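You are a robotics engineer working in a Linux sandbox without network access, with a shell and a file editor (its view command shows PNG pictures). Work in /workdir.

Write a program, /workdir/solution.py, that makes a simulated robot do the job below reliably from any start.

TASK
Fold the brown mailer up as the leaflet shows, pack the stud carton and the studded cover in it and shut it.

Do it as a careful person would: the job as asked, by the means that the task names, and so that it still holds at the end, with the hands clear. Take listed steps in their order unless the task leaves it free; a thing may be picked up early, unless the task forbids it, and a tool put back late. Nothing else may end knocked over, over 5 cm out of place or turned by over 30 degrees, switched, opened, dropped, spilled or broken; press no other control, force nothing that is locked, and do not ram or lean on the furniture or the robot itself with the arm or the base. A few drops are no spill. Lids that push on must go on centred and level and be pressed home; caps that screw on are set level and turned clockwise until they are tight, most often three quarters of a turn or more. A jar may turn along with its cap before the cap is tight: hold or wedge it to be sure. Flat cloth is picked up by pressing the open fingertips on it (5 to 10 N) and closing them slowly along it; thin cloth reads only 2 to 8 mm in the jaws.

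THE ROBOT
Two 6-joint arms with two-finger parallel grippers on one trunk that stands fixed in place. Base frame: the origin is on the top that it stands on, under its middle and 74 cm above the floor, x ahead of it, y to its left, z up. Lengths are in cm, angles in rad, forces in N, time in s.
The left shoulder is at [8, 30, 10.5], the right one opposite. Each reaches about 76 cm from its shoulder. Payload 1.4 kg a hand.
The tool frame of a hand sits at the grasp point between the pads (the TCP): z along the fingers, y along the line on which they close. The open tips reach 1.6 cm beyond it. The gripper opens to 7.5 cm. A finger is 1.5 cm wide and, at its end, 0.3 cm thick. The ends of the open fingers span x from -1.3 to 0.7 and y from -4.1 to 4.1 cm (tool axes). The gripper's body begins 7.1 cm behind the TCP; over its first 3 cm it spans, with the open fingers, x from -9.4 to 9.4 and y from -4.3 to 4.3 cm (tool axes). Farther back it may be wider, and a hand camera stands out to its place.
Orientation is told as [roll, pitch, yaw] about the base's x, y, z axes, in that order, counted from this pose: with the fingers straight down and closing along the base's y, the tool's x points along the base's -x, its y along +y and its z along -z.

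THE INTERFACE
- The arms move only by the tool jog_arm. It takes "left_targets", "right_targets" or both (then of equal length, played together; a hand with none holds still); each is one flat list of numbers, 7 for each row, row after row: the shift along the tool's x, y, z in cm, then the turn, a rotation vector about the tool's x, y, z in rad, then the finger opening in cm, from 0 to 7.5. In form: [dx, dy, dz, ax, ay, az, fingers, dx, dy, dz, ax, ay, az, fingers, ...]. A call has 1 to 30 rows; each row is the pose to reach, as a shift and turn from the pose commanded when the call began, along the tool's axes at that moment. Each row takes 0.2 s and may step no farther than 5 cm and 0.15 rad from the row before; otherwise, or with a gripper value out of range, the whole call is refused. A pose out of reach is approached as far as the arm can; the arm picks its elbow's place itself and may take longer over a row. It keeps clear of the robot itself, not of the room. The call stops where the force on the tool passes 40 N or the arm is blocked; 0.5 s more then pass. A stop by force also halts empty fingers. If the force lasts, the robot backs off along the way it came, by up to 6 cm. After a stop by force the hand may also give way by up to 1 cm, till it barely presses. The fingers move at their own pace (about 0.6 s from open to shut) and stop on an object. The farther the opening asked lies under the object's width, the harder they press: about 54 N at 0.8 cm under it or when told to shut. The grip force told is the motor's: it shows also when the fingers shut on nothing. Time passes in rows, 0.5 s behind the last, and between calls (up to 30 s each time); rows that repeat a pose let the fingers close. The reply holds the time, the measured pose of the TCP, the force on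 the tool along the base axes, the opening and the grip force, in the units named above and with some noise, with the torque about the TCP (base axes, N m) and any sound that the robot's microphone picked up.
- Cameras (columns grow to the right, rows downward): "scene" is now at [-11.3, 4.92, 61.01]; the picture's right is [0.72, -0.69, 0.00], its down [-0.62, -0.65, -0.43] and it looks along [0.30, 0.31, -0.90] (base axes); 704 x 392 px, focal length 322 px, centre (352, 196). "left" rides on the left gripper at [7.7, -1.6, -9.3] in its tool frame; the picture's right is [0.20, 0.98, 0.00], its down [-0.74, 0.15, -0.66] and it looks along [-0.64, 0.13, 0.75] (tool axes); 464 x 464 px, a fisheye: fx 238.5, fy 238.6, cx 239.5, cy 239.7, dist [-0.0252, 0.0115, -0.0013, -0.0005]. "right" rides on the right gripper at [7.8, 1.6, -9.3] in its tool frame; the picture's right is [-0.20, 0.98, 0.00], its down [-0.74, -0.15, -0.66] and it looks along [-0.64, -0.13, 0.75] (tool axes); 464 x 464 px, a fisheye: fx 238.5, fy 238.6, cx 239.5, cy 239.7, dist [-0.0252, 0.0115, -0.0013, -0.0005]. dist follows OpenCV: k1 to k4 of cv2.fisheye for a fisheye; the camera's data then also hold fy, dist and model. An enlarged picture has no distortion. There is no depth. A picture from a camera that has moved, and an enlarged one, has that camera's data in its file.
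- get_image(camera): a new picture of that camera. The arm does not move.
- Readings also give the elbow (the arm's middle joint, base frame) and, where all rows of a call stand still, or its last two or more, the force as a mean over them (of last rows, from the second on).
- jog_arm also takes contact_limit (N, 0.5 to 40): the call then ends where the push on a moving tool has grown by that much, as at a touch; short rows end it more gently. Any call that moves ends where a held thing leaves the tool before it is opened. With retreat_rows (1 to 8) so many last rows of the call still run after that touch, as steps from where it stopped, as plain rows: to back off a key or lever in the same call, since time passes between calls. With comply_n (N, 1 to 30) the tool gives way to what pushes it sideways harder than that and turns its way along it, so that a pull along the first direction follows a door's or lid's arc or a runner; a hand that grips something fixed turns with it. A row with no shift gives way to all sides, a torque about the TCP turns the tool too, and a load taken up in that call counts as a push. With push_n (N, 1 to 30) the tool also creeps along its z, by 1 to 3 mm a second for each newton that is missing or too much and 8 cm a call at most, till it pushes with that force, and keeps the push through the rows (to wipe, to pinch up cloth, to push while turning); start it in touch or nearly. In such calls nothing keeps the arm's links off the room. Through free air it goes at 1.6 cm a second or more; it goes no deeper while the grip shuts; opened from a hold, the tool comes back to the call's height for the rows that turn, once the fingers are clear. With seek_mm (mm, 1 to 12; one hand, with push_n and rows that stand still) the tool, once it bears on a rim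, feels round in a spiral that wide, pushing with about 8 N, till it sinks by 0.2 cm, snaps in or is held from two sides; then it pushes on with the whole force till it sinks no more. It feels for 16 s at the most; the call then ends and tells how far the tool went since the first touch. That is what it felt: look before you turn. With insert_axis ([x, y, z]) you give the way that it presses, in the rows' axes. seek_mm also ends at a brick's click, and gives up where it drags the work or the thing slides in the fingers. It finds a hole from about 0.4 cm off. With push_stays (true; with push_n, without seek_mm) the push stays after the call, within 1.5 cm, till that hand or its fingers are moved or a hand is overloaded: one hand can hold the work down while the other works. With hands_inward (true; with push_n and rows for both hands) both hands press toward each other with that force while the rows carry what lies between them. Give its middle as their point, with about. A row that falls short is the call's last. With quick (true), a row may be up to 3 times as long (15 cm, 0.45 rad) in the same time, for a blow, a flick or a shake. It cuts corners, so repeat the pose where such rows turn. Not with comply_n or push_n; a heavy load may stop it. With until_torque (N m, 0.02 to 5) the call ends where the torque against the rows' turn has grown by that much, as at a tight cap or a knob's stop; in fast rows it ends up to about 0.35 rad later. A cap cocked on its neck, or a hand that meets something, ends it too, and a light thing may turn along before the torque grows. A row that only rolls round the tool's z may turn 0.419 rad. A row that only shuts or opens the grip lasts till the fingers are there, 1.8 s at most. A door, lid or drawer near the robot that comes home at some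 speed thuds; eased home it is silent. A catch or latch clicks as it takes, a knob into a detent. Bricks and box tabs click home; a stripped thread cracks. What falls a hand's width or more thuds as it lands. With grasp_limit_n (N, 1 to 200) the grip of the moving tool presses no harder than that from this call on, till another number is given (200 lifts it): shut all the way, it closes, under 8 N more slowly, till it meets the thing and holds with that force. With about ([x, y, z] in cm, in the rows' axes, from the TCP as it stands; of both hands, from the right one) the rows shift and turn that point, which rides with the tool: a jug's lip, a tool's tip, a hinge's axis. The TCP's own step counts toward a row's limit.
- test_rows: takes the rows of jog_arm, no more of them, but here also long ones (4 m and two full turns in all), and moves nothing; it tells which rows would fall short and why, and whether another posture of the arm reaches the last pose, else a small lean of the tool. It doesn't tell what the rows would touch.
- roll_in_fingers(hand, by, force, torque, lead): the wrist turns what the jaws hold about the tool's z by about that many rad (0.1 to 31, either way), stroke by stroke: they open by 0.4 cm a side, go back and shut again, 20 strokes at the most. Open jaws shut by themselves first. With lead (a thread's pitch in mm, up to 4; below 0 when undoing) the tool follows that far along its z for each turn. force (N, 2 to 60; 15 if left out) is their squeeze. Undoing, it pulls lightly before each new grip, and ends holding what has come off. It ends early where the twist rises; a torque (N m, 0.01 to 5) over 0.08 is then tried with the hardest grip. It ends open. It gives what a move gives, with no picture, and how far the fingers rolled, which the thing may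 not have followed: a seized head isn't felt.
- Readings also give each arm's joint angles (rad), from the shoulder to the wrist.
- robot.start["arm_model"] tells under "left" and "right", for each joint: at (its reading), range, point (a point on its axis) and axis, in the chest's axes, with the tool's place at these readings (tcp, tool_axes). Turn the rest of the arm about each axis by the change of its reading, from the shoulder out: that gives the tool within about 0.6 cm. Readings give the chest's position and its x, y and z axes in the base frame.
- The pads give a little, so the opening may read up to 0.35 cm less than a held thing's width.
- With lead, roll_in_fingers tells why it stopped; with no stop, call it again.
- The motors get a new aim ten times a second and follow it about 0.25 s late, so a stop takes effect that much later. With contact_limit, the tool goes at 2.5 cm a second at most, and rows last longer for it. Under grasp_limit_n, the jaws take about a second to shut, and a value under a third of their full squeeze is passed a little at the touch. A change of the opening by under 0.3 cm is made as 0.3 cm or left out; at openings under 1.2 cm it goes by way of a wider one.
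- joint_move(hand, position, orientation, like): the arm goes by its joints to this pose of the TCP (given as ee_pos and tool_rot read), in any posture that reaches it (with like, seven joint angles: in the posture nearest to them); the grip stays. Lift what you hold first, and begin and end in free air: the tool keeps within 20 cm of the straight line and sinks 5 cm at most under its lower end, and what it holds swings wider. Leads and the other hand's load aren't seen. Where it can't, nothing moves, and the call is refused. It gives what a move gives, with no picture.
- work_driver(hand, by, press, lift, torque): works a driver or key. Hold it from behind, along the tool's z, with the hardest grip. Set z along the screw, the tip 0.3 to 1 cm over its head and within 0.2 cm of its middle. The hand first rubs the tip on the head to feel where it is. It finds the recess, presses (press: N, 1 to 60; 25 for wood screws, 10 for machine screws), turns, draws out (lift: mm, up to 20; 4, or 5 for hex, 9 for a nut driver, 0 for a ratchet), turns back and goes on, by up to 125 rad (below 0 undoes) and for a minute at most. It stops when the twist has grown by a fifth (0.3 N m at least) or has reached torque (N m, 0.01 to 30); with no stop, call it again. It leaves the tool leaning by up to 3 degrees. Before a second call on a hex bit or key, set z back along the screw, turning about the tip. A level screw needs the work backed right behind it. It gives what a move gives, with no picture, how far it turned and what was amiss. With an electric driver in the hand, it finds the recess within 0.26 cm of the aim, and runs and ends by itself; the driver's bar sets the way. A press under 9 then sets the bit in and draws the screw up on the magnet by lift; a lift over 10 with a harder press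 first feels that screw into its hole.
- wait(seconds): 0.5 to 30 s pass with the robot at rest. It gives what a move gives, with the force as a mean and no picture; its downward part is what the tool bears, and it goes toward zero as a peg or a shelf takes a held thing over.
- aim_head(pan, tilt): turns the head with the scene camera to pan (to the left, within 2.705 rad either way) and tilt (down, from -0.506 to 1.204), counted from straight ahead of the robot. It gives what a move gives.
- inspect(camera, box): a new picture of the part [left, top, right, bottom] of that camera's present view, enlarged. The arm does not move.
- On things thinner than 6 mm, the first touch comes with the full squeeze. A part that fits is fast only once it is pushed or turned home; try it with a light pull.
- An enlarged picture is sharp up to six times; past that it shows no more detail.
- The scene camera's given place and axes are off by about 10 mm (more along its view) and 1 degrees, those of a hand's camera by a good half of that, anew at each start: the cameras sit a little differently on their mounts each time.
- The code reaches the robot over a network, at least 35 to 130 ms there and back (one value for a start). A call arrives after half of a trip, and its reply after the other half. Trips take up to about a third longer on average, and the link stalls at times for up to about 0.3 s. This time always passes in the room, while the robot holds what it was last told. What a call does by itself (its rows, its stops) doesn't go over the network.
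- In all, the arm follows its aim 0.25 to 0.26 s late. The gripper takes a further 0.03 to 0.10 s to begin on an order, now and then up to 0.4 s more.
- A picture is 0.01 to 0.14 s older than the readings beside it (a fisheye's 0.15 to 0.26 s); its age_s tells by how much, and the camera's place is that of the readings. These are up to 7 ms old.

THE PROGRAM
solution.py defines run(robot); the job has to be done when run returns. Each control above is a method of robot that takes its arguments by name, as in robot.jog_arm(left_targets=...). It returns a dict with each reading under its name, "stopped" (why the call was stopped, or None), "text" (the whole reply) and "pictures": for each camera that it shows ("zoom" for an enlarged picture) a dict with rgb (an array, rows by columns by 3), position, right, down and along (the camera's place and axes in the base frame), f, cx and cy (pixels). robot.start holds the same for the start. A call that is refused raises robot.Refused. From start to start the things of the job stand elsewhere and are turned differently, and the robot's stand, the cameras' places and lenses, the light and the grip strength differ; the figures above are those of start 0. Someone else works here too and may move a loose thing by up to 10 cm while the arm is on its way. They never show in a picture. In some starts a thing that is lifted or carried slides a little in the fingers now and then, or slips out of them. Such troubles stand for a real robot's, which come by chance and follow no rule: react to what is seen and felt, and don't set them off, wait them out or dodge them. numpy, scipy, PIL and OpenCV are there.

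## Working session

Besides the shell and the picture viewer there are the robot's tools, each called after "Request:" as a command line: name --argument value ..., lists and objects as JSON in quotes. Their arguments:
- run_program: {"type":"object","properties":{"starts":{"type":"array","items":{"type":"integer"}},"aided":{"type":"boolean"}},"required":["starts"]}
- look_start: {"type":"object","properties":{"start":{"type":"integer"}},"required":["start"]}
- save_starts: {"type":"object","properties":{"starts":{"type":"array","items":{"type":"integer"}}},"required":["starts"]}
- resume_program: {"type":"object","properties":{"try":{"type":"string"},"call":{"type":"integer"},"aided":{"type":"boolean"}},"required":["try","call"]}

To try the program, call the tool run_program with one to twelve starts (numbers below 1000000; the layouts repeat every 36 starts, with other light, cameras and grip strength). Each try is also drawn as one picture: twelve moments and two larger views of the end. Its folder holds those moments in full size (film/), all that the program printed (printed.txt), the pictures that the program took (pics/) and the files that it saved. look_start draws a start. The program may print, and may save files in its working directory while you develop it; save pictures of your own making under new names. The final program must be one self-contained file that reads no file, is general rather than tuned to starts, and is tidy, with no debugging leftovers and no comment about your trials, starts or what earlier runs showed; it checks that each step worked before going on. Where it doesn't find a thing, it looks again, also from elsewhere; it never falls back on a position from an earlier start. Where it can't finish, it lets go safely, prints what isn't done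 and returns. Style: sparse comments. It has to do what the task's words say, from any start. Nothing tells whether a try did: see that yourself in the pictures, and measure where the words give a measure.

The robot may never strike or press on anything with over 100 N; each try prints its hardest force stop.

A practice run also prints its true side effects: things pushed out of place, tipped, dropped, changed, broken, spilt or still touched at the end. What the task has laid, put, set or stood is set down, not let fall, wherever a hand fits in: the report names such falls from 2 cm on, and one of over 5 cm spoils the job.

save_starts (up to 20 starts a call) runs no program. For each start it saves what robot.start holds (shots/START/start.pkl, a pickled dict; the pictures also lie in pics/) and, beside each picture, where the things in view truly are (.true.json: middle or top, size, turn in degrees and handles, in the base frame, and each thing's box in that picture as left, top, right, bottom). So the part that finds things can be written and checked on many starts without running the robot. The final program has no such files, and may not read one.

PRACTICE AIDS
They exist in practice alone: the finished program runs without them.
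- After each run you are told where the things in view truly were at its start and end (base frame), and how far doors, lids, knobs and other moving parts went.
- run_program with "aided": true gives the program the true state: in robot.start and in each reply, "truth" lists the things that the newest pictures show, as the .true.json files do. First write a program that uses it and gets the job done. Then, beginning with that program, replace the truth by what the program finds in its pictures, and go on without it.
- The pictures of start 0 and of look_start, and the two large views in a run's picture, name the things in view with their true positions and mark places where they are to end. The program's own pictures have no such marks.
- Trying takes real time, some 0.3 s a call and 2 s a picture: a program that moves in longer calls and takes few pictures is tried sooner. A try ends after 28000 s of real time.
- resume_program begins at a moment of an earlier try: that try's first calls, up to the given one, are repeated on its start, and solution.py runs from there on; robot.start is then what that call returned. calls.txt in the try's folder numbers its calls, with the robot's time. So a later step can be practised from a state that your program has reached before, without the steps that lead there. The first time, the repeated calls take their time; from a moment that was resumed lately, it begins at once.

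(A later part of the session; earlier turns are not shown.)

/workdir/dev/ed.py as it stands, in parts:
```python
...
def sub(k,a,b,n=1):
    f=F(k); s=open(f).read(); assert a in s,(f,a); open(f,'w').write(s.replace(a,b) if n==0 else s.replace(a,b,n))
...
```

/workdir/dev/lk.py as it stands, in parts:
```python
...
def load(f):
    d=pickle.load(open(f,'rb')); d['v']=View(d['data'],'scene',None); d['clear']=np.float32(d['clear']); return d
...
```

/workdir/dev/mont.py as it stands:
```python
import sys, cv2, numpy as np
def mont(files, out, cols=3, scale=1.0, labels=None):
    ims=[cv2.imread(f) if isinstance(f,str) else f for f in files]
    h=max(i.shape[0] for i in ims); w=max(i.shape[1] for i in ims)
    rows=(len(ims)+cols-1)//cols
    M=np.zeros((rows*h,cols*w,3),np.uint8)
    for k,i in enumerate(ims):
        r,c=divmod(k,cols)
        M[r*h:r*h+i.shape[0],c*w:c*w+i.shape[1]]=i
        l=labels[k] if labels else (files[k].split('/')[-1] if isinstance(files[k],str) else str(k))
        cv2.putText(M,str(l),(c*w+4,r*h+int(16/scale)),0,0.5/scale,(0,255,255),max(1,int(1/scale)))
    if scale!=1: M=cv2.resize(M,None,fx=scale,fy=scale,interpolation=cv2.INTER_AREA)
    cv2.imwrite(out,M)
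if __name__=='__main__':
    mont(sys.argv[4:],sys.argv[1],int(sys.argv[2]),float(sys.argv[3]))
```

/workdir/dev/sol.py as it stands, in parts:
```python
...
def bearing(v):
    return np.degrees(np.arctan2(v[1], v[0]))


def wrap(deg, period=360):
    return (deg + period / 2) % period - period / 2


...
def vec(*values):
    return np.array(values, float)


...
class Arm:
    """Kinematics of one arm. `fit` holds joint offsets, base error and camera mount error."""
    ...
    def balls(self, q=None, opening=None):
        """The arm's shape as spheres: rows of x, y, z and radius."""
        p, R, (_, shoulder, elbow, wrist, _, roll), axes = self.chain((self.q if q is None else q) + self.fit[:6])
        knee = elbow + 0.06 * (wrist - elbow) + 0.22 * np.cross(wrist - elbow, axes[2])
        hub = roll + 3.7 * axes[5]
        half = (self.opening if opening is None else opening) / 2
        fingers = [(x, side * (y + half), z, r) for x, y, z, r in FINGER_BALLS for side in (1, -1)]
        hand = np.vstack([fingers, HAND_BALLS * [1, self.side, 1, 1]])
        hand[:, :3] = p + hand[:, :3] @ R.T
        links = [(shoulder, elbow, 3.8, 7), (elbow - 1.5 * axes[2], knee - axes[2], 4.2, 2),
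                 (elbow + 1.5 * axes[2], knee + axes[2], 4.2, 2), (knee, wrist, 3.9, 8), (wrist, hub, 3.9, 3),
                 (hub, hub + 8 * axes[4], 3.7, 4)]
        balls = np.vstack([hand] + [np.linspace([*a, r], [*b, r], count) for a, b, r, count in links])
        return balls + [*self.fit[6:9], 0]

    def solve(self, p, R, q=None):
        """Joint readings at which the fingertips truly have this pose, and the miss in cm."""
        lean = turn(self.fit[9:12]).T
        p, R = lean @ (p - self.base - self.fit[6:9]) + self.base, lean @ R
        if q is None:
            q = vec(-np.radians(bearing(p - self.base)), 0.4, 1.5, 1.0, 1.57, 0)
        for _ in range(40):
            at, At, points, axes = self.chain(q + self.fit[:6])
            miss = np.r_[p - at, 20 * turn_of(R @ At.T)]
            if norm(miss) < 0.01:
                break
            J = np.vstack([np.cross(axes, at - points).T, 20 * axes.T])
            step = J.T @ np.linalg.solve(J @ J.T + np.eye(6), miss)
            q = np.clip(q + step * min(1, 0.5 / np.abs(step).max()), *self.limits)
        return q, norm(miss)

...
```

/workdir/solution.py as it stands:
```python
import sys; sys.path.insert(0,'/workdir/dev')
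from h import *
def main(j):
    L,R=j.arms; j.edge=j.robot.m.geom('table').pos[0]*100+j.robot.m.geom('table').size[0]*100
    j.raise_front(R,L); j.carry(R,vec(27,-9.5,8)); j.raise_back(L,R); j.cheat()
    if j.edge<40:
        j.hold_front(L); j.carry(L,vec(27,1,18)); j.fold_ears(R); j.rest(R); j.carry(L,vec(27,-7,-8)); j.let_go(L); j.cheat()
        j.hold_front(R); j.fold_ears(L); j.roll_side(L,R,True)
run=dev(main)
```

```bash
cd /workdir; cat dev/h.py dev/ed.py dev/dry.py dev/fake.py; cat dev/last.sh; ls dev
```

```text
import sys,glob,pickle,hashlib,os,time,traceback,importlib
sys.path.insert(0,'/workdir/dev')
_src=''.join(open(f).read() for f in sorted(glob.glob('/workdir/src/*.py')))
if not os.path.exists('/workdir/dev/sol.py') or open('/workdir/dev/sol.py').read()!=_src:
    open(f'/workdir/dev/sol.{os.getpid()}','w').write(_src); os.replace(f'/workdir/dev/sol.{os.getpid()}','/workdir/dev/sol.py')
sys.dont_write_bytecode=True; importlib.invalidate_caches()
import sol
from sol import *
np.set_printoptions(precision=2,suppress=True,linewidth=200)
SH={'front wall':'FW','back wall':'BW','left front ear':'lFE','right front ear':'rFE','left back ear':'lBE','right back ear':'rBE','left outer wall':'lOW','right outer wall':'rOW','left wall top':'lWT','right wall top':'rWT','left inner wall':'lIW','right inner wall':'rIW','lid':'LID','left lid wing':'lWG','right lid wing':'rWG','tuck flap':'FLAP','brown mailer':'box'}
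PN={'FW':'front','BW':'back','LID':'lid','FLAP':'flap',**{c+a:(b,g) for c,g in(('l',1),('r',-1)) for a,b in dict(FE='front ear',BE='back ear',OW='outer',WT='top',IW='inner',WG='wing').items()}}
def key(r): return hashlib.md5(repr([r['time'],list(r['left_joint angles']),list(r['right_joint angles'])]).encode()).hexdigest()[:12]
def _gs(s):
    return {k:v for k,v in s.__dict__.items() if not (isinstance(v,np.ndarray) and v.size>5000)}
View.__getstate__=_gs
class Dev(Job):
    def __init__(s,robot,state=None):
        if 'arm_model' in robot.start and robot.start['time']<0.5:
            super().__init__(robot); s.n=0; s.T={}; s.truth(robot.start)
        else:
            f=f'/workdir/states/{key(robot.start)}.pkl'
            if state or not os.path.exists(f):
                st=os.getcwd().split('start')[-1]
                c=[(abs(float(g.split('_')[-1][:-4])-robot.start['time']),-os.path.getmtime(g),g) for g in glob.glob(f'/workdir/states/s{st}_*.pkl')]
                f=min(c)[2]; print('nearest state',f,robot.start['time'])
            s.__dict__.update(pickle.load(open(f,'rb'))); s.robot=robot; s.last=robot.start
            for k in ('folds','things','grips'): s.__dict__.setdefault(k,{})
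            s.__dict__.setdefault('clicks',0)
            for a in s.arms: a.easy=np.clip(a.limits, [-1.3, -0.6, 0.8, -1.3, 0.5, -2], [1.3, 1.3, 2.8, 1.5, 2.6, 2])
    def truth(s,r):
        for t in r.get('truth') or []:
            n=t['name'].replace('brown mailer ',''); s.T[SH.get(n,n)]=t
    def call(s,c,**a):
        s.n+=1; r=super().call(c,**a); s.truth(r)
        if r['stopped']: print(f'   [{s.n}] STOP',r['stopped'])
        elif c=='jog_arm':
            x=[l for l in r['text'].split('\n') if l and not l.startswith(('left_','right_','time','chest','head','left joint','right joint','stops so','hardest'))]
            if x and x!=getattr(s,'_x',None): print(f'   [{s.n}] TXT',str(x)[:400])
            s._x=x
        return r
    def cheat(s):
        s.box=s.tbox(); s.folds={v:s.T[k]['now'] for k,v in PN.items() if k in s.T}
    def look(s,*g):
        b0,f0=s.box,dict(s.folds); t=time.process_time(); m=super().look(*g); v,c=s.__dict__.pop('seen')
        tf={n:s.T[k]['now'] for k,n in PN.items() if k in s.T}; e=s.box-s.tbox(); e[2]=wrap(e[2])
        im=v.rgb.copy(); cv2.drawContours(im,cv2.findContours(np.uint8(silhouette(v,s.box,s.folds)),1,1)[0],-1,(0,255,0)); s.save(im,'L')
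        pickle.dump(dict(data=dict(rgb=v.rgb,position=v.p,right=v.R[:,0],down=v.R[:,1],along=v.R[:,2],f=v.f[0],cx=v.centre[0],cy=v.centre[1]),clear=c>0,b0=b0,f0=f0,g=g,tb=s.tbox(),tf=tf),open(f'look{s.n:03d}.pkl','wb'))
        NP={n:k for k,n in PN.items()}
        s.log('LOOK %.3f'%m,'err',e,'moved',s.box-b0,' '.join(f'{NP[n]}={a:.0f}/{tf.get(n,0):.0f}' for n,a in s.folds.items() if a!=f0.get(n)),'%.1fs'%(time.process_time()-t)); s.keep()
        if getattr(s,'help',0) and (norm(e[:2])>1.2 or abs(e[2])>4): s.cheat(); print('   CHEAT')
        return m
    def play(s,rows,*a,**k):
        n=max(map(len,rows.values())); c=t=99
        for i in range(n):
            L,R=[x.balls(*rows[x][min(i,len(rows[x])-1)]) if x in rows else x.balls() for x in s.arms]
            c=min(c,(cdist(L[:,:3],R[:,:3])-L[:,3:]-R[:,3]).min()); B=np.vstack([L,R]); t=min(t,(norm(B[:,:2])-B[:,3]).min()-TRUNK_RADIUS)
        if c<5 or t<.5: print(f'   [{s.n+1}] TIGHT arms {c:.1f} trunk {t:.1f}')
        return super().play(rows,*a,**k)
    def go(s,w,*a,**k):
        super().go(w,*a,**k)
        if getattr(s,'verbose',0): s.tip(list(w)[0],s.verbose if s.verbose!=2 else 0,'.')
    def log(s,*a): print(f'[{s.n}]',*a)
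    def keep(s):
        if 'start' not in os.getcwd(): return
        d={k:v for k,v in s.__dict__.items() if k not in('robot','last','snap','verbose')}
        f=f'/workdir/states/{key(s.last)}.pkl'; pickle.dump(d,open(f,'wb'))
        g=f"/workdir/states/s{os.getcwd().split('start')[-1]}_{s.last['time']}.pkl"
        if os.path.lexists(g): os.remove(g)
        os.symlink(f,g)
    def mark(s,tag): s.show('MARK '+tag+' t=%.0f'%s.last['time'])
    def titem(s,n):
        t=s.T.get({'carton':'stud carton','cover':'studded cover'}[n]); return t and vec(*t['centre'][:2],t['yaw'])
    def miss(s,n,p):
        t=s.titem(n); return '' if t is None else 'err %.1f %.1f %.0f'%(*(p-t)[:2],wrap(p[2]-t[2],180))
    def tbox(s):
        m=s.T['box']; return vec(*m['centre'][:2],wrap(m['yaw']+90))
    def show(s,tag=''):
        s.keep()
        if 'box' not in s.T: return s.log(tag)
        m=s.T['box']
        s.log(tag,'box',s.tbox(),f"tilt {m['tilt']}" if m.get('tilt') else '',' '.join(f"{k}={s.T[k]['now']:.0f}" for k in SH.values() if k in s.T and abs(s.T[k].get('now',0))>=1.5))
    def rep(s,a):
        p,R=s.where(a); c,C=a.pose()
        print(f'     {a.name[0]} p',p,'dp',p-c,'dR',np.degrees(turn_of(R@C.T)).round(1),'F',s.last[a.name+'_ft_force'],'op',s.gap(a))
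    def tip(s,a,f=0,tag=''):
        p,R=s.where(a); t=(p+a.side*f*R[:,1]*s.gap(a)/2-[*s.box[:2],0])@rz(s.box[2])*[1,a.side,1]
        s.show(f"{tag} tip {t} F{s.last[a.name+'_ft_force']} op {s.gap(a)}")
    def snap(s,P=None,half=14,tag=None):
        if not hasattr(s,'cam') or s.cam[0]!=list(s.last['head pan, tilt']): s.cam=list(s.last['head pan, tilt']),s.picture()
        v=s.cam[1]; P=placed((0,0,3),s.box) if P is None else np.array(P,float)
        q=v.project(P); k=v.f[0]/((P-v.p)@v.R[:,2])*half
        z=s.picture(box=[max(0,q[0]-k*1.5),max(0,q[1]-k),min(704,q[0]+k*1.5),min(392,q[1]+k)]); s.save(z,tag); return z
    def save(s,v,tag=None):
        cv2.imwrite(f'v{s.n:03d}{tag or ""}.png',(v.rgb if isinstance(v,View) else v)[...,::-1])
def dev(f):
    def run(robot):
        sys.stdout=open('log.txt','w',buffering=1); j=Dev(robot)
        try: f(j)
        except Exception: print(traceback.format_exc()[-900:])
    return run
import re,glob
def F(k): return glob.glob(f'/workdir/src/{k}*.py')[0] if k[0].isdigit() else '/workdir/'+k
def sub(k,a,b,n=1):
    f=F(k); s=open(f).read(); assert a in s,(f,a); open(f,'w').write(s.replace(a,b) if n==0 else s.replace(a,b,n))
def put(text,after=None):
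    """replaces (or adds after another) each def in text"""
    ind=re.match(r' *',text.lstrip('\n'))[0]
    for part in re.split(rf'\n+(?={ind}def )','\n'+text.strip('\n'))[1:]:
        name=re.search(r'def (\w+)',part)[1]
        for nm in (name,after):
            hit=[(f,m) for f in sorted(glob.glob('/workdir/src/*.py')) for m in [re.search(rf'^{ind}def {nm}\(.*\n(\n*{ind} +.*\n)*',open(f).read(),re.M)] if m]
            if hit:
                f,m=hit[0]; s=m.string
                open(f,'w').write(s[:m.start()]+part+'\n'+s[m.end():] if nm==name else s[:m.end()]+'\n'*(1 if ind else 2)+part+'\n'+s[m.end():]); break
        else: raise Exception(name)
        after=name
def drop(name,ind='    '):
    for f in glob.glob('/workdir/src/*.py'):
        s=open(f).read(); m=re.search(rf'\n+{ind}def {name}\(.*\n(\n*{ind} +.*\n)*',s)
        if m: open(f,'w').write(s[:m.start()]+'\n'+s[m.end():]); return
    raise Exception(name)
import sys; sys.path[:0]=['/workdir/dev','/workdir']
from fake import *
import solution
os.chdir('/tmp')
r,j=dry(**eval('dict(%s)'%(sys.argv[1] if len(sys.argv)>1 else '')))
try: solution.main(j)
finally: j.show('end')
# rough offline stand-in for the robot (own MuJoCo model), for dry runs and move design
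import mujoco, pickle, copy
from h import *
from mont import mont
S0=pickle.load(open('/workdir/shots/0/start.pkl','rb'))
def f(v,s=.01): return ' '.join('%.6g'%(x*s) for x in np.ravel(v))
class Fake:
    class Refused(Exception): pass
    def __init__(s,box=(23,0,0),mu=0.5,muf=0.72,items=((19,47,67),(2,53,-77)),angles={},edge=37,low=0,homes=None):
        s.A={h:Arm(h,S0) for h in('left','right')};mesh=[]
        def M(v,extra=''):
            mesh.append(f'<mesh name="m{len(mesh)}" vertex="{f(v)}"/>');return f'<geom type="mesh" mesh="m{len(mesh)-1}" {extra}/>'
        def B(lo,hi,extra=''): return f'<geom type="box" pos="{f((vec(*lo)+hi)/2)}" size="{f(abs(vec(*hi)-lo)/2)}" {extra}/>'
        C=lambda n:f'name="{n}" class="card"'
        R_=lambda n,x0,x1,y0,y1:B((x0,y0,0),(x1,y1,.3),C(n))
        P_=lambda n,pts:M([(x,y,z) for x,y in pts for z in(0,.3)],C(n))
        def J(n,p,ax,L,g,kids=''): return f'<body name="{n}"><joint name="{n}" pos="{f([*p,.15])}" axis="{f(ax,1)}" stiffness="{.0046*L}" damping="{.0003*L}" armature="2e-5" range="{-140 if n[1:] in("FE","BE","WG") else low} {175 if n[1:] in("WG","LAP") else 140}" solreflimit="0.004 1"/>{g}{kids}</body>'
        LR=(('l',1),('r',-1))
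        def ears(t,e): return ''.join(J(c+t,(0,10.49*g),(g,0,0),5.5,P_(c+t,[(e*x,g*y) for x,y in[(12.05,10.5),(11.8,13.74),(10.46,16.24),(6.88,16.24),(6.48,15.85),(6.48,10.5)]])) for c,g in LR)
        wings=''.join(J(c+'WG',(0,9.7*g),(g,0,0),11,P_(c+'WG',[(x,g*y) for x,y in[(12.6,9.7),(12.75,10.67),(13.35,11.8),(14.25,12.7),(15.9,13.85),(17.65,14.85),(21.8,14.85),(23.62,9.7)]])) for c,g in LR)
        flap=J('FLAP',(24.26,0),(0,-1,0),18.4,P_('FLAP',[(x,g*y) for g in(1,-1) for x,y in[(24.26,9.22),(27.5,9.22),(28.6,8.93),(29.4,8.12),(29.7,7)]]))
        sides=''.join(J(c+'OW',(0,10.83*g),(g,0,0),12.3,R_(c+'OW',-6.24,6.24,10.83*g,16.94*g),J(c+'WT',(0,16.94*g),(g,0,0),11.8,R_(c+'WT',-5.9,5.9,16.94*g,17.6*g),J(c+'IW',(0,17.6*g),(g,0,0),11.8,R_(c+'IW',-5.75,5.75,17.6*g,23.5*g)))) for c,g in LR)
        body=f'<body name="box" pos="{f([box[0],box[1],0])}" euler="0 0 {box[2]}"><freejoint/>'+R_('floor',-6.15,6.15,-10.83,10.83)+J('FW',(-6.15,0),(0,1,0),21,R_('FW',-12.28,-6.15,-10.49,10.49),ears('FE',-1))+J('BW',(6.15,0),(0,-1,0),21,R_('BW',6.15,12.24,-10.49,10.49),ears('BE',1)+J('LID',(12.24,0),(0,-1,0),19.4,R_('LID',12.24,24.26,-9.7,9.7),wings+flap))+sides+'</body>'
        for n,it,sz,col in zip(('carton','cover'),items,((8.5,5,2),(7.8,5.4,1.8)),('.1 .25 .7 1','.9 .9 .9 1')):
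            body+=f'<body name="{n}" pos="{f([it[0],it[1],sz[2]/2+(it[3] if len(it)>3 else 0)])}" euler="0 0 {it[2]}"><freejoint/><geom name="{n}" type="box" size="{f(sz,.005)}" mass=".04" rgba="{col}" friction=".5"/></body>'
        act='';eq=''
        for h,a in s.A.items():
            c=h[0];T=lambda v:(np.array(v,float)-TIP)@a.R0.T+a.p0
            G=lambda n:f'name="{c}.{n}" contype="{4 if c=="l" else 8}" conaffinity="{11 if c=="l" else 7}" friction="{muf}" rgba=".15 .15 .15 1" mass=".1" condim="4"'
            bx=lambda x,y,z:T([(i,j,k) for i in x for j in y for k in z])
            cap=lambda p,q,r,n:f'<geom type="capsule" fromto="{f([p,q])}" size="{r/100}" {G(n)}/>'
            p=a.points
            ax=a.axes;knee=p[2]+.06*(p[3]-p[2])+.22*np.cross(p[3]-p[2],ax[2]);hub=p[5]+3.7*ax[5]
            g=[cap(p[0],p[1],3,'sh'),cap(p[1],p[2],3.4,'upper'),cap(p[2],knee,4.5,'elbow')+cap(knee,p[3],3.4,'fore'),cap(p[3],hub,3.4,'w1')+cap(hub,hub+7.7*ax[4],3.3,'wm'),cap(hub,p[5],2.9,'w2'),
               M(bx((-9.6,.5),(-4.3,4.3),(-8.7,-6.6)),G('palm'))+cap(T([-4.45,0,-10]),T([-4.45,0,-14]),2.9,'motor')+M(bx((7,9.6),(-1.7*a.side-1.3,-1.7*a.side+1.3),(-12.3,-9.6)),G('cam'))+cap(T([-2,0,-12.4]),T([7,-1.6*a.side,-11.3]),.6,'stalk')]
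            for i in range(6):
                body+=f'<body gravcomp="1"><joint name="{c}{i}" pos="{f(p[i])}" axis="{f(a.axes[i],1)}" damping="{[5,5,5,1.5,1.5,1][i]}" armature=".03" frictionloss="{[.35,.63,.84,.1,.16,.07][i]}" solimpfriction=".99 .999 .001"/>{g[i]}'
                act+=f'<position joint="{c}{i}" kp="{[80,80,80,20,20,10][i]}"/>'
            for k,sg in enumerate((1,-1)):
                sec=[(-.65,1.6,.3),(-4.1,-2.3,1.35),(-6,-3.7,2.1),(-10.2,-5.3,2.9),(-10.2,-6.6,2.9)]
                v=''.join(M(T([(x,sg*y,z) for x0,z,t in sec[u:u+2] for x in(.55,x0) for y in(0,t)]),G("f%d%s"%(k,"'"*u)).replace('mass=".1"','mass=".025"')) for u in range(4))
                body+=f'<body gravcomp="1"><joint name="{c}f{k}" type="slide" axis="{f(a.R0[:,1]*sg,1)}" damping="300" range="0 .0375"/>{v}</body>'
            act+=f'<position joint="{c}f0" kp="20000" forcerange="-100 100"/>';eq+=f'<joint joint1="{c}f0" joint2="{c}f1" solref=".004 1" solimp=".99 .999 .001"/>'
            body+='</body>'*6
        for c in 'lr':
            for n in('OW','WT','IW'): eq+=f'<joint name="e{c}{n}" joint1="{c}{n}" polycoef="1.5708 0 0 0 0" active="false" solref=".01 1"/>'
        s.m=m=mujoco.MjModel.from_xml_string(f'<mujoco><option timestep=".002" integrator="implicitfast" cone="elliptic" impratio="3"/><default><geom solref=".004 1" solimp=".95 .99 .001"/><default class="card"><geom density="90" friction="{mu}" rgba=".8 .62 .42 1"/></default></default><asset>{"".join(mesh)}</asset><worldbody>'+B((-30,-70,-3),(edge,80,0),f'name="table" friction=".7" rgba=".62 .62 .64 1"')+f'<geom name="trunk" type="cylinder" size=".025 .25" pos="0 0 .25" contype="2" conaffinity="0" rgba=".1 .1 .1 1"/><geom type="plane" pos="0 0 -.74" size="3 3 1" rgba=".5 .5 .5 1"/>{body}</worldbody><equality>{eq}</equality><actuator>{act}</actuator></mujoco>')
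        s.d=d=mujoco.MjData(m);s.N=[n for n in SH.values() if n!='box'];s.ix=np.array([m.joint(n).qposadr[0] for n in s.N])
        for n,v in angles.items():
            v=v if isinstance(v,tuple) else (v,v);i=m.joint(n).qposadr[0];d.qpos[i],m.qpos_spring[i]=np.radians(v)
        s.q={};s.cmd={};s.op={}
        for k,(h,a) in enumerate(s.A.items()):
            s.q[h]=a.zero.copy() if not homes else a.solve(*Job.rest_pose(None,a)[:2])[0]
            s.cmd[h]=a.chain(s.q[h])[:2];s.op[h]=7.5;i=m.joint(h[0]+'0').qposadr[0];d.qpos[i:i+6]=d.ctrl[7*k:7*k+6]=s.q[h]-a.zero;d.qpos[i+6:i+8]=d.ctrl[7*k+6]=.0375
        s.head=[0,1.1];s.hits={};s.film=[];s.every=None;s.sound='';mujoco.mj_forward(m,d);s.step(.2,d.ctrl.copy())
        s.start={**s.reply(),'arm_model':S0['arm_model'],'time':0}
    def step(s,T,ctrl):
        m,d=s.m,s.d;c0=d.ctrl.copy();n=int(round(T/.02));F=np.zeros(6)
        for i in range(n):
            d.ctrl[:]=c0+(ctrl-c0)*(i+1)/n;mujoco.mj_step(m,d,10)
            th=d.qpos[s.ix];r=m.qpos_spring[s.ix];r=np.where(th>r,np.maximum(r,.55*(th-.122)),np.minimum(r,th+.384));r+=np.maximum(.63*(th-.122)-r,0)*.02/3*(th>r);m.qpos_spring[s.ix]=r
            for c in 'lr':
                a=np.cumsum([d.joint(c+n).qpos[0] for n in('OW','WT','IW')])
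                if abs(10.83+np.cos(a)@[6.11,.66,5.9]-10.2)<.2 and abs(a[2]-4.71)<.15 and not d.eq_active[m.equality(f'e{c}OW').id]:
                    s.sound='click'
                    for n_ in('OW','WT','IW'): d.eq_active[m.equality(f'e{c}{n_}').id]=1
            if i%3==0:
                for k in np.nonzero((m.geom_contype[d.contact.geom]>2).any(1))[0]:
                    mujoco.mj_contactForce(m,d,int(k),F);key='/'.join(sorted((m.geom(int(g)).name for g in d.contact.geom[k]),key=lambda x:'.' not in x));s.hits[key]=max(s.hits.get(key,0),F[0])
            if s.every and round(d.time/.02)%round(s.every/.02)==0: s.film.append((d.time,d.qpos.copy()))
    def reply(s):
        d=s.d;r={'stopped':None,'text':'','heard':s.sound,'time':round(d.time,2),'chest position':S0['chest position'],'head pan, tilt':s.head};s.sound=''
        for h,a in s.A.items():
            i=s.m.joint(h[0]+'0').qposadr[0];q=d.qpos[i:i+6]+a.zero;p,R=a.chain(q)[:2]
            r.update({h+'_joint angles':np.insert(q,2,0),h+'_ee_pos':p-R@TIP,h+'_tool_rot':Rotation.from_matrix(R@DOWN).as_euler('xyz'),h+'_opening':round(100*(d.qpos[i+6]+d.qpos[i+7]),2),h+'_ft_force':[0,0,0]})
        r['truth']=[{'name':n,'now':round(np.degrees(d.joint(n).qpos[0]),1)} for n in s.N]
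        for n,b,o in(('box','box',-90),('stud carton','carton',0),('studded cover','cover',0)):
            R=d.body(b).xmat.reshape(3,3);r['truth'].append({'name':n,'centre':(d.body(b).xpos*100).round(1),'yaw':round(bearing(R[:,0])+o,1),'tilt':round(np.degrees(np.arccos(min(1,R[2,2]))))})
        return r
    def jog_arm(s,left_targets=None,right_targets=None,grasp_limit_n=None,**k):
        T={h:np.reshape(t,(-1,7)) for h,t in(('left',left_targets),('right',right_targets)) if t is not None};c0=dict(s.cmd)
        for h,t in T.items():
            z=np.vstack([np.zeros(7),t]);Rs=Rotation.from_rotvec(z[:,3:6])
            if norm(np.diff(z[:,:3],axis=0)).max()>5 or (Rs[:-1].inv()*Rs[1:]).magnitude().max()>.15 or len(t)>30: raise s.Refused('step')
            if grasp_limit_n: s.m.actuator_forcerange[6+7*(h=='right')]=vec(-2,2)*min(grasp_limit_n,50)
        for i in range(len(t)):
            ctrl=s.d.ctrl.copy()
            for h,t in T.items():
                a=s.A[h];p0,R0=c0[h];R=R0@turn(t[i,3:6]);p=p0+R0@(t[i,:3]-TIP)+R@TIP;s.cmd[h]=p,R
                s.q[h],_=a.solve(p,R,s.q[h]);o=7*(h=='right');ctrl[o:o+6]=s.q[h]-a.zero;ctrl[o+6]=t[i,6]/200
            s.step(.2,ctrl)
        s.step(.5,ctrl);return s.reply()
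    def test_rows(s,**k): return {'stopped':None,'text':'ok'}
    def wait(s,seconds): s.step(seconds,s.d.ctrl.copy());return s.reply()
    def aim_head(s,pan,tilt): s.head=[pan,tilt];return s.reply()
    def render(s,p,R,rays,d=None):
        d=d or s.d;h,w=rays.shape[:2];v=unit(rays)@R.T;g=np.zeros(h*w,np.int32);t=np.zeros(h*w);n=np.zeros(h*w*3)
        mujoco.mj_multiRay(s.m,d,np.array(p,float)/100,v.ravel(),None,1,-1,g,t,n,h*w,5.)
        n=n.reshape(-1,3);sh=.55+.3*np.abs(n@unit([-.3,.4,.85]))+.15*np.abs((n*v.reshape(-1,3)).sum(1))
        return (s.m.geom_rgba[g,:3]*sh[:,None]*255*(g>=0)[:,None]).astype(np.uint8).reshape(h,w,3),g.reshape(h,w)
    def get_image(s,camera,box=None):
        if camera=='scene':
            R=rz(np.degrees(s.head[0]))@ry(np.degrees(s.head[1]))@np.array([[0,0,1],[-1,0,0],[0,-1,0]]);p=vec(-9.5,0,61);c={'f':300.,'cx':352,'cy':196};w,h=704,392
            if box is not None:
                k=min(704/(box[2]-box[0]),704/(box[3]-box[1]));w,h=int((box[2]-box[0])*k),int((box[3]-box[1])*k);c={'f':300*k,'cx':(352-box[0])*k,'cy':(196-box[1])*k}
            u,v=np.meshgrid(np.arange(w)+.5,np.arange(h)+.5);rays=np.dstack([(u-c['cx'])/c['f'],(v-c['cy'])/c['f'],u*0+1])
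        else:
            a=s.A[camera];c0=S0['pictures'][camera];p0,R0=a.reading(S0);p1,R1=a.reading(s.reply())
            p=p1+R1@R0.T@(c0['position']-p0);R=R1@R0.T@np.c_[c0['right'],c0['down'],c0['along']];c={'f':238.,'cx':232,'cy':232,'model':'fisheye','dist':[0,0,0,0]}
            u,v=np.meshgrid(np.arange(464)-231.5,np.arange(464)-231.5);r=np.hypot(u,v);rays=np.dstack([u/r*np.sin(r/238),v/r*np.sin(r/238),np.cos(r/238)])
            s.m.geom(camera[0]+'.cam').rgba[3]=0
        c.update(rgb=s.render(p,R,rays)[0],position=p,right=R[:,0],down=R[:,1],along=R[:,2]);s.m.geom_rgba[:,3]=1
        return {'stopped':None,'text':'','pictures':{'zoom' if box is not None else camera:c}}
    def inspect(s,camera,box): return s.get_image(camera,box)
    def view(s,az=180,el=40,at=(23,0,5),half=20,size=(300,240),qpos=None):
        d=s.d
        if qpos is not None: d=mujoco.MjData(s.m);d.qpos[:]=qpos;mujoco.mj_forward(s.m,d)
        R=rz(az+180)@ry(el)@np.array([[0,0,1],[-1,0,0],[0,-1,0]]);u,v=np.meshgrid(np.arange(size[0])-size[0]/2,np.arange(size[1])-size[1]/2);F=size[0]/2/half*90
        hide=[s.m.geom(n).id for n in('trunk','l.sh','r.sh','l.upper','r.upper','l.elbow','r.elbow')];c=s.m.geom_rgba.copy();s.m.geom_rgba[s.m.geom_contype==4]=[.4,.6,.9,1];s.m.geom_rgba[s.m.geom_contype==8]=[.5,.8,.5,1];s.m.geom_rgba[hide,3]=0
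        im,g=s.render(vec(*at)-90*R[:,2],R,np.dstack([u/F,v/F,u*0+1]),d);s.m.geom_rgba[:]=c
        im[1:,1:][(g[1:,1:]!=g[:-1,1:])|(g[1:,1:]!=g[1:,:-1])]//=2;return im[...,::-1].copy()
    def strip(s,views,n=8,cols=4,t0=0,t1=1e9,out='/workdir/viz/a.png'):
        F=[x for x in s.film if t0<=x[0]<=t1];F=[F[i] for i in np.linspace(0,len(F)-1,n).astype(int)]
        mont([s.view(qpos=q,**v) for v in views for t,q in F],out,cols,1,['%.1f'%t for v in views for t,q in F])
class Dry(Dev):
    def mark(s,tag): s.show(tag)
    def snap(s,*a,**k): pass
    def save(s,*a,**k): pass
    def show(s,tag=''):
        super().show('t=%.1f '%s.last['time']+tag);h=s.robot.hits
        if h: print('        hits',' '.join(f'{k}:{v:.1f}' for k,v in h.items() if v>.02))
        h.clear()
def dry(**k):
    r=Fake(homes=True,**k);r.every=.2;j=Dry(r);j.cheat();return r,j
TRAY=dict(FW=(89,83),BW=(89,83),**{c+n:(90,80) for c in'lr' for n in('FE','BE','OW','WT','IW')})
cd /workdir; n=$(ls runs | sort -V | tail -1 | cut -d_ -f1)
for d in runs/${n}_*; do echo "== $d"; tail -n ${T:-70} $d/log.txt | cut -c1-260; done
f=$(ls runs/${n}_*/v*.png 2>/dev/null); [ -n "$f" ] && python3 dev/mont.py viz/a.png ${1:-3} ${2:-0.6} $f; true
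__pycache__
cal1.pkl
cal1.py
cal2.py
cal3.py
des.py
dry.py
ed.py
fake.py
h.py
kin.py
last.sh
lib.py
lk.py
mont.py
ov.py
rect.py
s_all.py
s_lid.py
s_prep.py
short.py
sol.py
vis.py
```

```bash
cd /workdir; cat dev/lk.py; python3 - <<'E'
import sys; sys.path.insert(0,'dev')
from h import *
S0=pickle.load(open('/workdir/shots/0/start.pkl','rb'))
for h in ('left','right'):
    a=Arm(h,S0); print(a.points,a.axes,a.limits,sep='\n')
E
ls runs | tail -14; ls runs/063_start13 | head -50 | tr '\n' ' '
```

```text
import sys; sys.path.insert(0,'/workdir/dev')
from h import *
from mont import mont
def load(f):
    d=pickle.load(open(f,'rb')); d['v']=View(d['data'],'scene',None); d['clear']=np.float32(d['clear']); return d
def diff(d,place=None,folds=None):
    v=d['v']; seen=card_area(v,d['clear']); m=silhouette(v,d['tb'] if place is None else place,folds or d['tf'])
    im=(v.rgb[...,::-1]*(.5+.5*d['clear'][...,None])).astype(np.uint8); e=(m-seen)*d['clear']; im[e>0]=(0,0,255); im[e<0]=(255,0,0); return im
if __name__=='__main__': mont([diff(load(f)) for f in sys.argv[1:]],'/workdir/viz/a.png',3,.7)
[[ 6.01 29.98  6.42]
 [ 8.01 29.96 10.51]
 [19.15 29.87 34.45]
 [44.26 29.66 36.75]
 [48.15 29.63 29.32]
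 [44.17 29.63 25.82]]
[[ 0.    0.   -1.  ]
 [ 0.01  1.    0.  ]
 [ 0.01  1.    0.  ]
 [ 0.01  1.    0.  ]
 [ 1.   -0.01 -0.01]
 [ 0.01  0.01  1.  ]]
[[-2.56 -1.52  0.05 -1.52  0.05 -2.04]
 [ 3.    2.04  3.03  1.52  3.09  2.04]]
[[  6.01 -30.02   6.42]
 [  8.01 -30.    10.51]
 [ 19.33 -29.92  34.36]
 [ 44.48 -29.74  36.39]
 [ 48.31 -29.72  28.93]
 [ 44.31 -29.72  25.46]]
[[ 0.    0.    1.  ]
 [-0.01  1.    0.  ]
 [-0.01  1.    0.  ]
 [-0.01  1.    0.  ]
 [-1.   -0.01  0.02]
 [-0.02  0.01 -1.  ]]
[[-2.56 -1.52  0.05 -1.52  0.05 -2.04]
 [ 3.    2.04  3.03  1.52  3.09  2.04]]
054_start13
055_start13
056_start13
057_start13
058_start13
059_start13
060_start13
061_start13
062_start13
062_start8
063_start13
063_start17
063_start2
063_start8
calls.txt film film.png log.txt look083.pkl look101.pkl look113.pkl look130.pkl look149.pkl look163.pkl look235.pkl look252.pkl look273.pkl look279.pkl look294.pkl look300.pkl look312.pkl look339.pkl look373.pkl look419.pkl pics printed.txt solution.py v067.png v083L.png v101L.png v113L.png v130L.png v149L.png v163L.png v235L.png v252L.png v273L.png v279L.png v294L.png v300L.png v312L.png v339L.png v373L.png v379.png v401.png v419L.png 
```

```bash
cd /workdir; python3 - <<'E'
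import sys; sys.path.insert(0,'dev')
from ed import *
sub('10',"hub = roll + 3.7 * axes[5]","hub = roll + 3.7 * self.side * axes[5]")
sub('10',"(hub, hub + 8 * axes[4], 3.7, 4)]","(hub, hub + 8 * self.side * axes[4], 3.7, 4)]")
sub('10',"q = vec(-np.radians(bearing(p - self.base))","q = vec(-self.side * np.radians(bearing(p - self.base))")
sub('dev/fake.py',"hub=p[5]+3.7*ax[5]","hub=p[5]+3.7*a.side*ax[5]")
sub('dev/fake.py',"hub+7.7*ax[4]","hub+7.7*a.side*ax[4]")
E
python3 dev/mont.py viz/a.png 2 1.0 runs/063_start13/v279L.png runs/063_start13/v339L.png runs/063_start13/v083L.png runs/063_start13/v419L.png
```

```text
(no output)
```

View /workdir/viz/a.png

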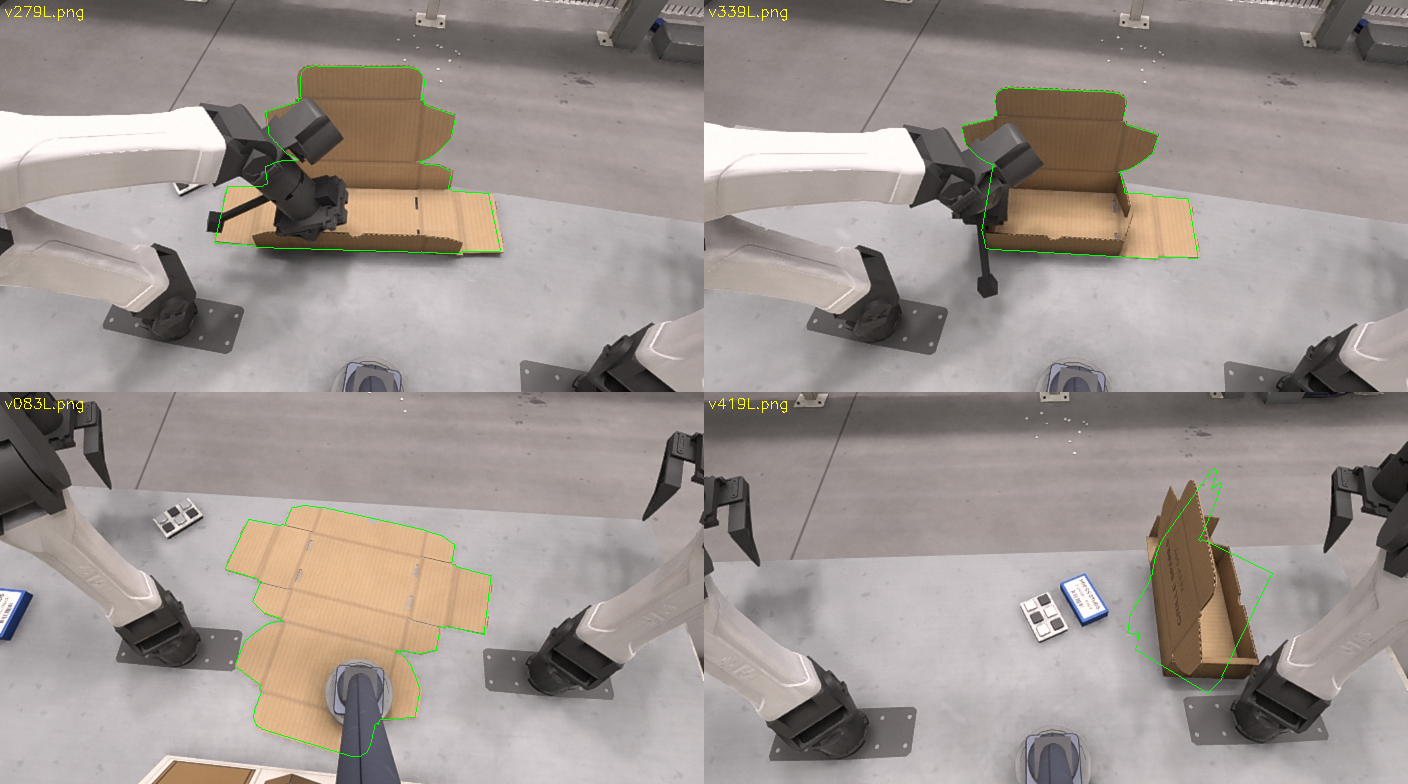

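```bash
cd /workdir; for d in runs/063_*; do echo $d $(stat -c %y $d/solution.py | cut -c12-19) $(ls -tr $d/*.pkl | head -1 | xargs stat -c %y | cut -c12-19) $(stat -c %y $d/log.txt| cut -c12-19) $(tail -1 $d/calls.txt | cut -c1-60) $(ls $d/pics/*.png | wc -l); done; cat runs/063_start8/log.txt | cut -c1-200 | grep -v '^\[[0-9]*\]     \[' | head -60; du -sh runs states; df -h /workdir | tail -1
```

```text
runs/063_start13 13:17:41 13:20:22 13:40:26 419 811.8 s inspect 86
runs/063_start17 13:17:42 13:21:01 96 132.4 s inspect 43
runs/063_start2 13:17:39 13:20:42 13:28:36 285 467.2 s jog_arm 62
runs/063_start8 13:17:41 13:19:07 13:27:44 251 421.7 s jog_arm 53
[4] blank 1.1153845902327653 [ 28.  22. 174.]
   [33] TIGHT arms 13.2 trunk -2.6
   [36] TIGHT arms 15.6 trunk -0.1
[36] MARK [ 26.88  20.64 173.49] 11 t=58 box [ 26.9  20.3 173. ]  
[39] carton 0.9615353941917419 [  4.8   57.96 127.  ] err -0.3 0.2 1
[42] cover 0.7617074847221375 [  9.36  46.7  190.  ] err -0.3 -0.0 0
[42] MARK parked t=62 box [ 26.9  20.3 173. ]  
[45] LOOK 0.156 err [0.06 0.19 0.13] moved [ 0.08 -0.15 -0.36]  0.2s
[61] LOOK 0.019 err [-0.08  0.2  -0.18] moved [ 0.7   9.3  -5.31]  0.2s
[74] LOOK 0.022 err [-0.    0.21  0.4 ] moved [ 0.37  5.01 -1.42]  0.2s
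   [87] TIGHT arms 4.1 trunk 3.8
   [88] TIGHT arms 3.9 trunk 5.2
[92] LOOK 0.022 err [0.03 0.25 0.14] moved [ -1.64   0.25 -29.86]  0.2s
   [104] TIGHT arms 4.6 trunk 3.6
   [105] TIGHT arms 3.8 trunk 4.9
[109] LOOK 0.017 err [0.14 0.3  0.5 ] moved [ -1.26  -0.98 -19.6 ]  0.2s
[128] LOOK 0.021 err [0.1  0.21 0.53] moved [  2.78   0.63 -36.47]  0.2s
[143] LOOK 0.023 err [0.06 0.28 0.89] moved [  2.73   1.34 -14.11]  0.2s
[157] LOOK 0.025 err [0.03 0.18 0.93] moved [ 1.28  0.31 -6.07]  0.2s
[159] blank 1.1081172227859497 [26.  0.  0.]
[203] MARK [26.22  0.15 -2.43] 26 1.12 t=300 box [26.3 -0.1 -3. ]  
     r p [ 44.2  -20.73  -1.09] dp [-0.01  0.12  0.11] dR [-0.1 -0.  -0.2] F [-0.1, -0.1, 1.1] op 0.0
     r p [ 38.02 -20.9   -0.1 ] dp [-0.19 -0.05  1.1 ] dR [-0.3  0.2 -0.2] F [-0.7, -0.9, 14.3] op 0.0
     r p [ 41.15 -20.83   0.01] dp [-0.06  0.03  1.21] dR [ 0.  -0.1 -0.1] F [-0.7, 0.7, 13.4] op 0.0
     r p [ 42.53 -20.84  -0.05] dp [-0.19  0.02  1.15] dR [ 0.2  0.2 -0.1] F [-0.8, -0.2, 11.7] op 0.0
     r p [ 43.37 -20.89  -0.03] dp [-0.09 -0.03  1.17] dR [0.1 0.2 0.1] F [-1.1, 0.6, 11.5] op 0.0
[216] edge 42.9664463903389
[229] LOOK 0.025 err [-0.03  0.25  0.11] moved [-0.73 -0.55 -2.32]  0.2s
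[229] MARK square t=344 box [27.7  1.   0. ]  
[233] tipped box [28.   0.9  0. ] tilt 7 LID=-2
[235] on pad box [28.   0.9  0. ] tilt 7 LID=-2
[236] gripped tip [-7.81  6.38  3.51] F[-0.2, -0.6, -0.5] op 0.79 box [30.6  0.6 -1. ] tilt 7 FW=16 BW=4
[239] over tip [-3.35  5.86  3.29] F[-2.5, 0.6, 3.6] op 0.23 box [26.5  0.1 -1. ] tilt 2 FW=141 BW=2 lFE=-10 rFE=-10
[241] front box [28.7 -3.1  0. ]  FW=82
[245] LOOK 0.029 err [-0.08  0.27  0.56] moved [ 0.95 -0.83  0.56] FW=83/82 0.4s
[245] MARK front t=402 box [28.7 -3.1  0. ]  FW=82
[248] lifted box [28.7 -2.8  2. ] tilt 12 FW=82
[249] forked box [28.7 -2.8  2. ] tilt 12 FW=82
[250] gripped tip [ 8.47 13.28  4.41] F[-0.9, -1.0, -1.8] op 0.39 box [27.6 -2.2  0. ] tilt 9 FW=82 BW=4 lBE=32 LID=5 lWG=11
[251] 35 box [26.8 -2.   0. ] tilt 17 FW=82 BW=14 lBE=30
 j.look({'back':82},{'back':10}); j.mark('back')
    ~~~~~~~~~~~~^^
  File "/workdir/dev/sol.py", line 1039, in raise_back
    self.leave(helper, (0, 6, 0))
    ~~~~~~~~~~^^^^^^^^^^^^^^^^^^^
  File "/workdir/dev/sol.py", line 958, in leave
    self.go({arm: [self.shifted(arm, rz(self.box[2]) @ (vec(*by) * [1, arm.side, 1]))]}, step=2.5)
    ~~~~~~~^^^^^^^^^^^^^^^^^^^^^^^^^^^^^^^^^^^^^^^^^^^^^^^^^^^^^^^^^^^^^^^^^^^^^^^^^^^^^^^^^^^^^^^
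  File "/workdir/dev/h.py", line 60, in go
    super().go(w,*a,**k)
    ~~~~~~~~~~^^^^^^^^^^
  File "/workdir/dev/sol.py", line 250, in go
    rows[arm] += zip(arm.line(q, goal, count), np.linspace(opening, goal[2], count + 1)[1:])
                     ~~~~~~~~^^^^^^^^^^^^^^^^
  File "/workdir/dev/sol.py", line 174, in line
    raise Failed(f"the {self.name} arm cannot reach {np.round(goal[0], 1)}")
sol.Failed: the right arm cannot reach [ 54.7 -15.1   6.5]

748M	runs
55M	states
/dev/vda        252G  2.3G   79G   3% /ls: cannot access 'runs/063_start17/*.pkl': No such file or directory
stat: missing operand
Try 'stat --help' for more information.
```

```bash
cd /workdir; cat > dev/lay.py <<'E'
import sys,json; sys.path.insert(0,'/workdir/dev')
from h import *
def layout(i):
    T={}
    for f in glob.glob(f'/workdir/shots/{i}/**/*.true.json',recursive=True):
        d=json.load(open(f))
        for t in (d if isinstance(d,list) else d.get('things',[])): T[t['name']]=t
    g=lambda n,o=0: vec(*T[n]['centre'][:2],wrap(T[n]['yaw']+o)) if n in T else None
    return g('brown mailer',90),g('stud carton'),g('studded cover'),T
if __name__=='__main__':
    for i in range(36):
        b,c,v,T=layout(i); print(i,b,c,v,[(n,t['centre']) for n,t in T.items() if 'mailer' not in n and 'stud' not in n and 'centre' in t])
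E
python3 dev/lay.py | cut -c1-220
```

```text
0 [ 20.1   1.5 167. ] [19. 47. 67.] [  1.9  53.4 -77. ] []
1 [ 22.3 -21.3 169. ] [  30.4    9.  -151. ] [22.8 29.6 40. ] []
2 [  25.8  -18.5 -149. ] [ 21.8  22.  -54. ] [ 27.5   9.  -57. ] []
3 [ 23.9 -15.9 157. ] [19.2 35.8 60. ] [22.1 14.  98. ] []
4 [ 22.8   8.7 153. ] [ 27.4  37.9 -33. ] [ 10.5  47.9 165. ] []
5 [ 26.8 -17.3 150. ] [ 22.3  13.2 -66. ] [ 34.4  15.8 -45. ] []
6 [  28.5  -24.1 -179. ] [   6.6   10.4 -171. ] [18.7 18.7 89. ] []
7 [  24.2  -25.1 -144. ] [  21.5   24.7 -105. ] [  9.8  10.5 144. ] []
8 [ 26.9  20.3 173. ] [  5.1  57.8 126. ] [   9.7   46.7 -170. ] []
9 [ 18.9 -11.  -68. ] [  27.   32. -154.] [ 15.5  12.9 127. ] []
10 [  17.2    2.7 -145. ] [ 25.6  35.  -15. ] [ 18.9  45.4 -97. ] []
11 [  21.   -22.4 -165. ] [  29.8    4.1 -123. ] [ 14.4  15.2 114. ] []
12 [  28.   10. -176.] [ 18.5  71.1 103. ] [  22.4   43.1 -146. ] [('leaflet', [-16.3, 29.6, 13.3])]
13 [ 21.8   1.4 169. ] [ 9.1 60.9 -2. ] [  19.3   36.6 -129. ] []
14 [  33.7  -28.2 -145. ] [  18.8   11.1 -136. ] [ 27.8  -2.2 -30. ] []
15 [  29.7  -29.5 -169. ] [  19.    23.3 -130. ] [  35.    12.8 -165. ] []
16 [ 26.4 -26.4 163. ] [ 16.3  17.2 -74. ] [ 26.8  12.6 -78. ] []
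17 [  34.4  -29.3 -172. ] [ 31.1  11.6 -49. ] [26.9 24.1 31. ] []
18 [ 26.7 -18.7 150. ] [ 36.2  31.5 -72. ] [ 22.2  20.9 -74. ] []
19 [  21.5   20.4 -166. ] [ 24.8  50.9 153. ] [  6.6  61.9 128. ] []
20 [ 22.5 -15.7 148. ] [ 29.9  26.7 173. ] [  15.9   19.3 -136. ] []
21 [ 28.5  20.9 154. ] [ 6.1 66.2  6. ] [30.5 54.9  9. ] []
22 [  24.6  -22.7 -156. ] [ 26.6  26.5 107. ] [13.6 10.  82. ] []
23 [  24.5   21.9 -147. ] [  28.5   60.8 -171. ] [  2.6  64.3 138. ] []
24 [  23.2  -36.6 -155. ] [  23.4    6.  -138. ] [ -0.2 -17.8  25. ] []
25 [ 21.1   2.3 153. ] [  23.9   33.3 -125. ] [ -1.2  46.1 129. ] []
26 [  26.4  -22.  -143. ] [25.6 30.4 88. ] [14.8 20.1 20. ] []
27 [ 24.6 -15.9 157. ] [33.8 16.1 52. ] [ 10.6  14.2 -47. ] []
28 [ 24.7 -32.  168. ] [16.2 14.6 56. ] [ 25.3   0.8 128. ] []
29 [  25.3  -25.6 -169. ] [  30.6   15.2 -111. ] [ 27.7  29.9 -13. ] []
30 [ 23.7  21.5 162. ] [11.2 59.9 43. ] [ 34.8  64.5 -11. ] []
31 [  21.8    9.6 -151. ] [ 10.9  49.  -80. ] [  27.2   45.3 -156. ] []
32 [ 23.8  21.7 152. ] [  16.9   56.7 -139. ] [ 2.5 56.3 -2. ] []
33 [ 26.5 -24.  155. ] [ 11.7  -1.1 -62. ] [ 19.1  12.8 156. ] []
34 [  26.1  -32.3 -173. ] [ 22.3  20.5 139. ] [   9.8  -10.7 -130. ] []
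35 [ 19.5  10.8 164. ] [ 11.7  67.2 -95. ] [ 17.1  43.5 -65. ] []
```

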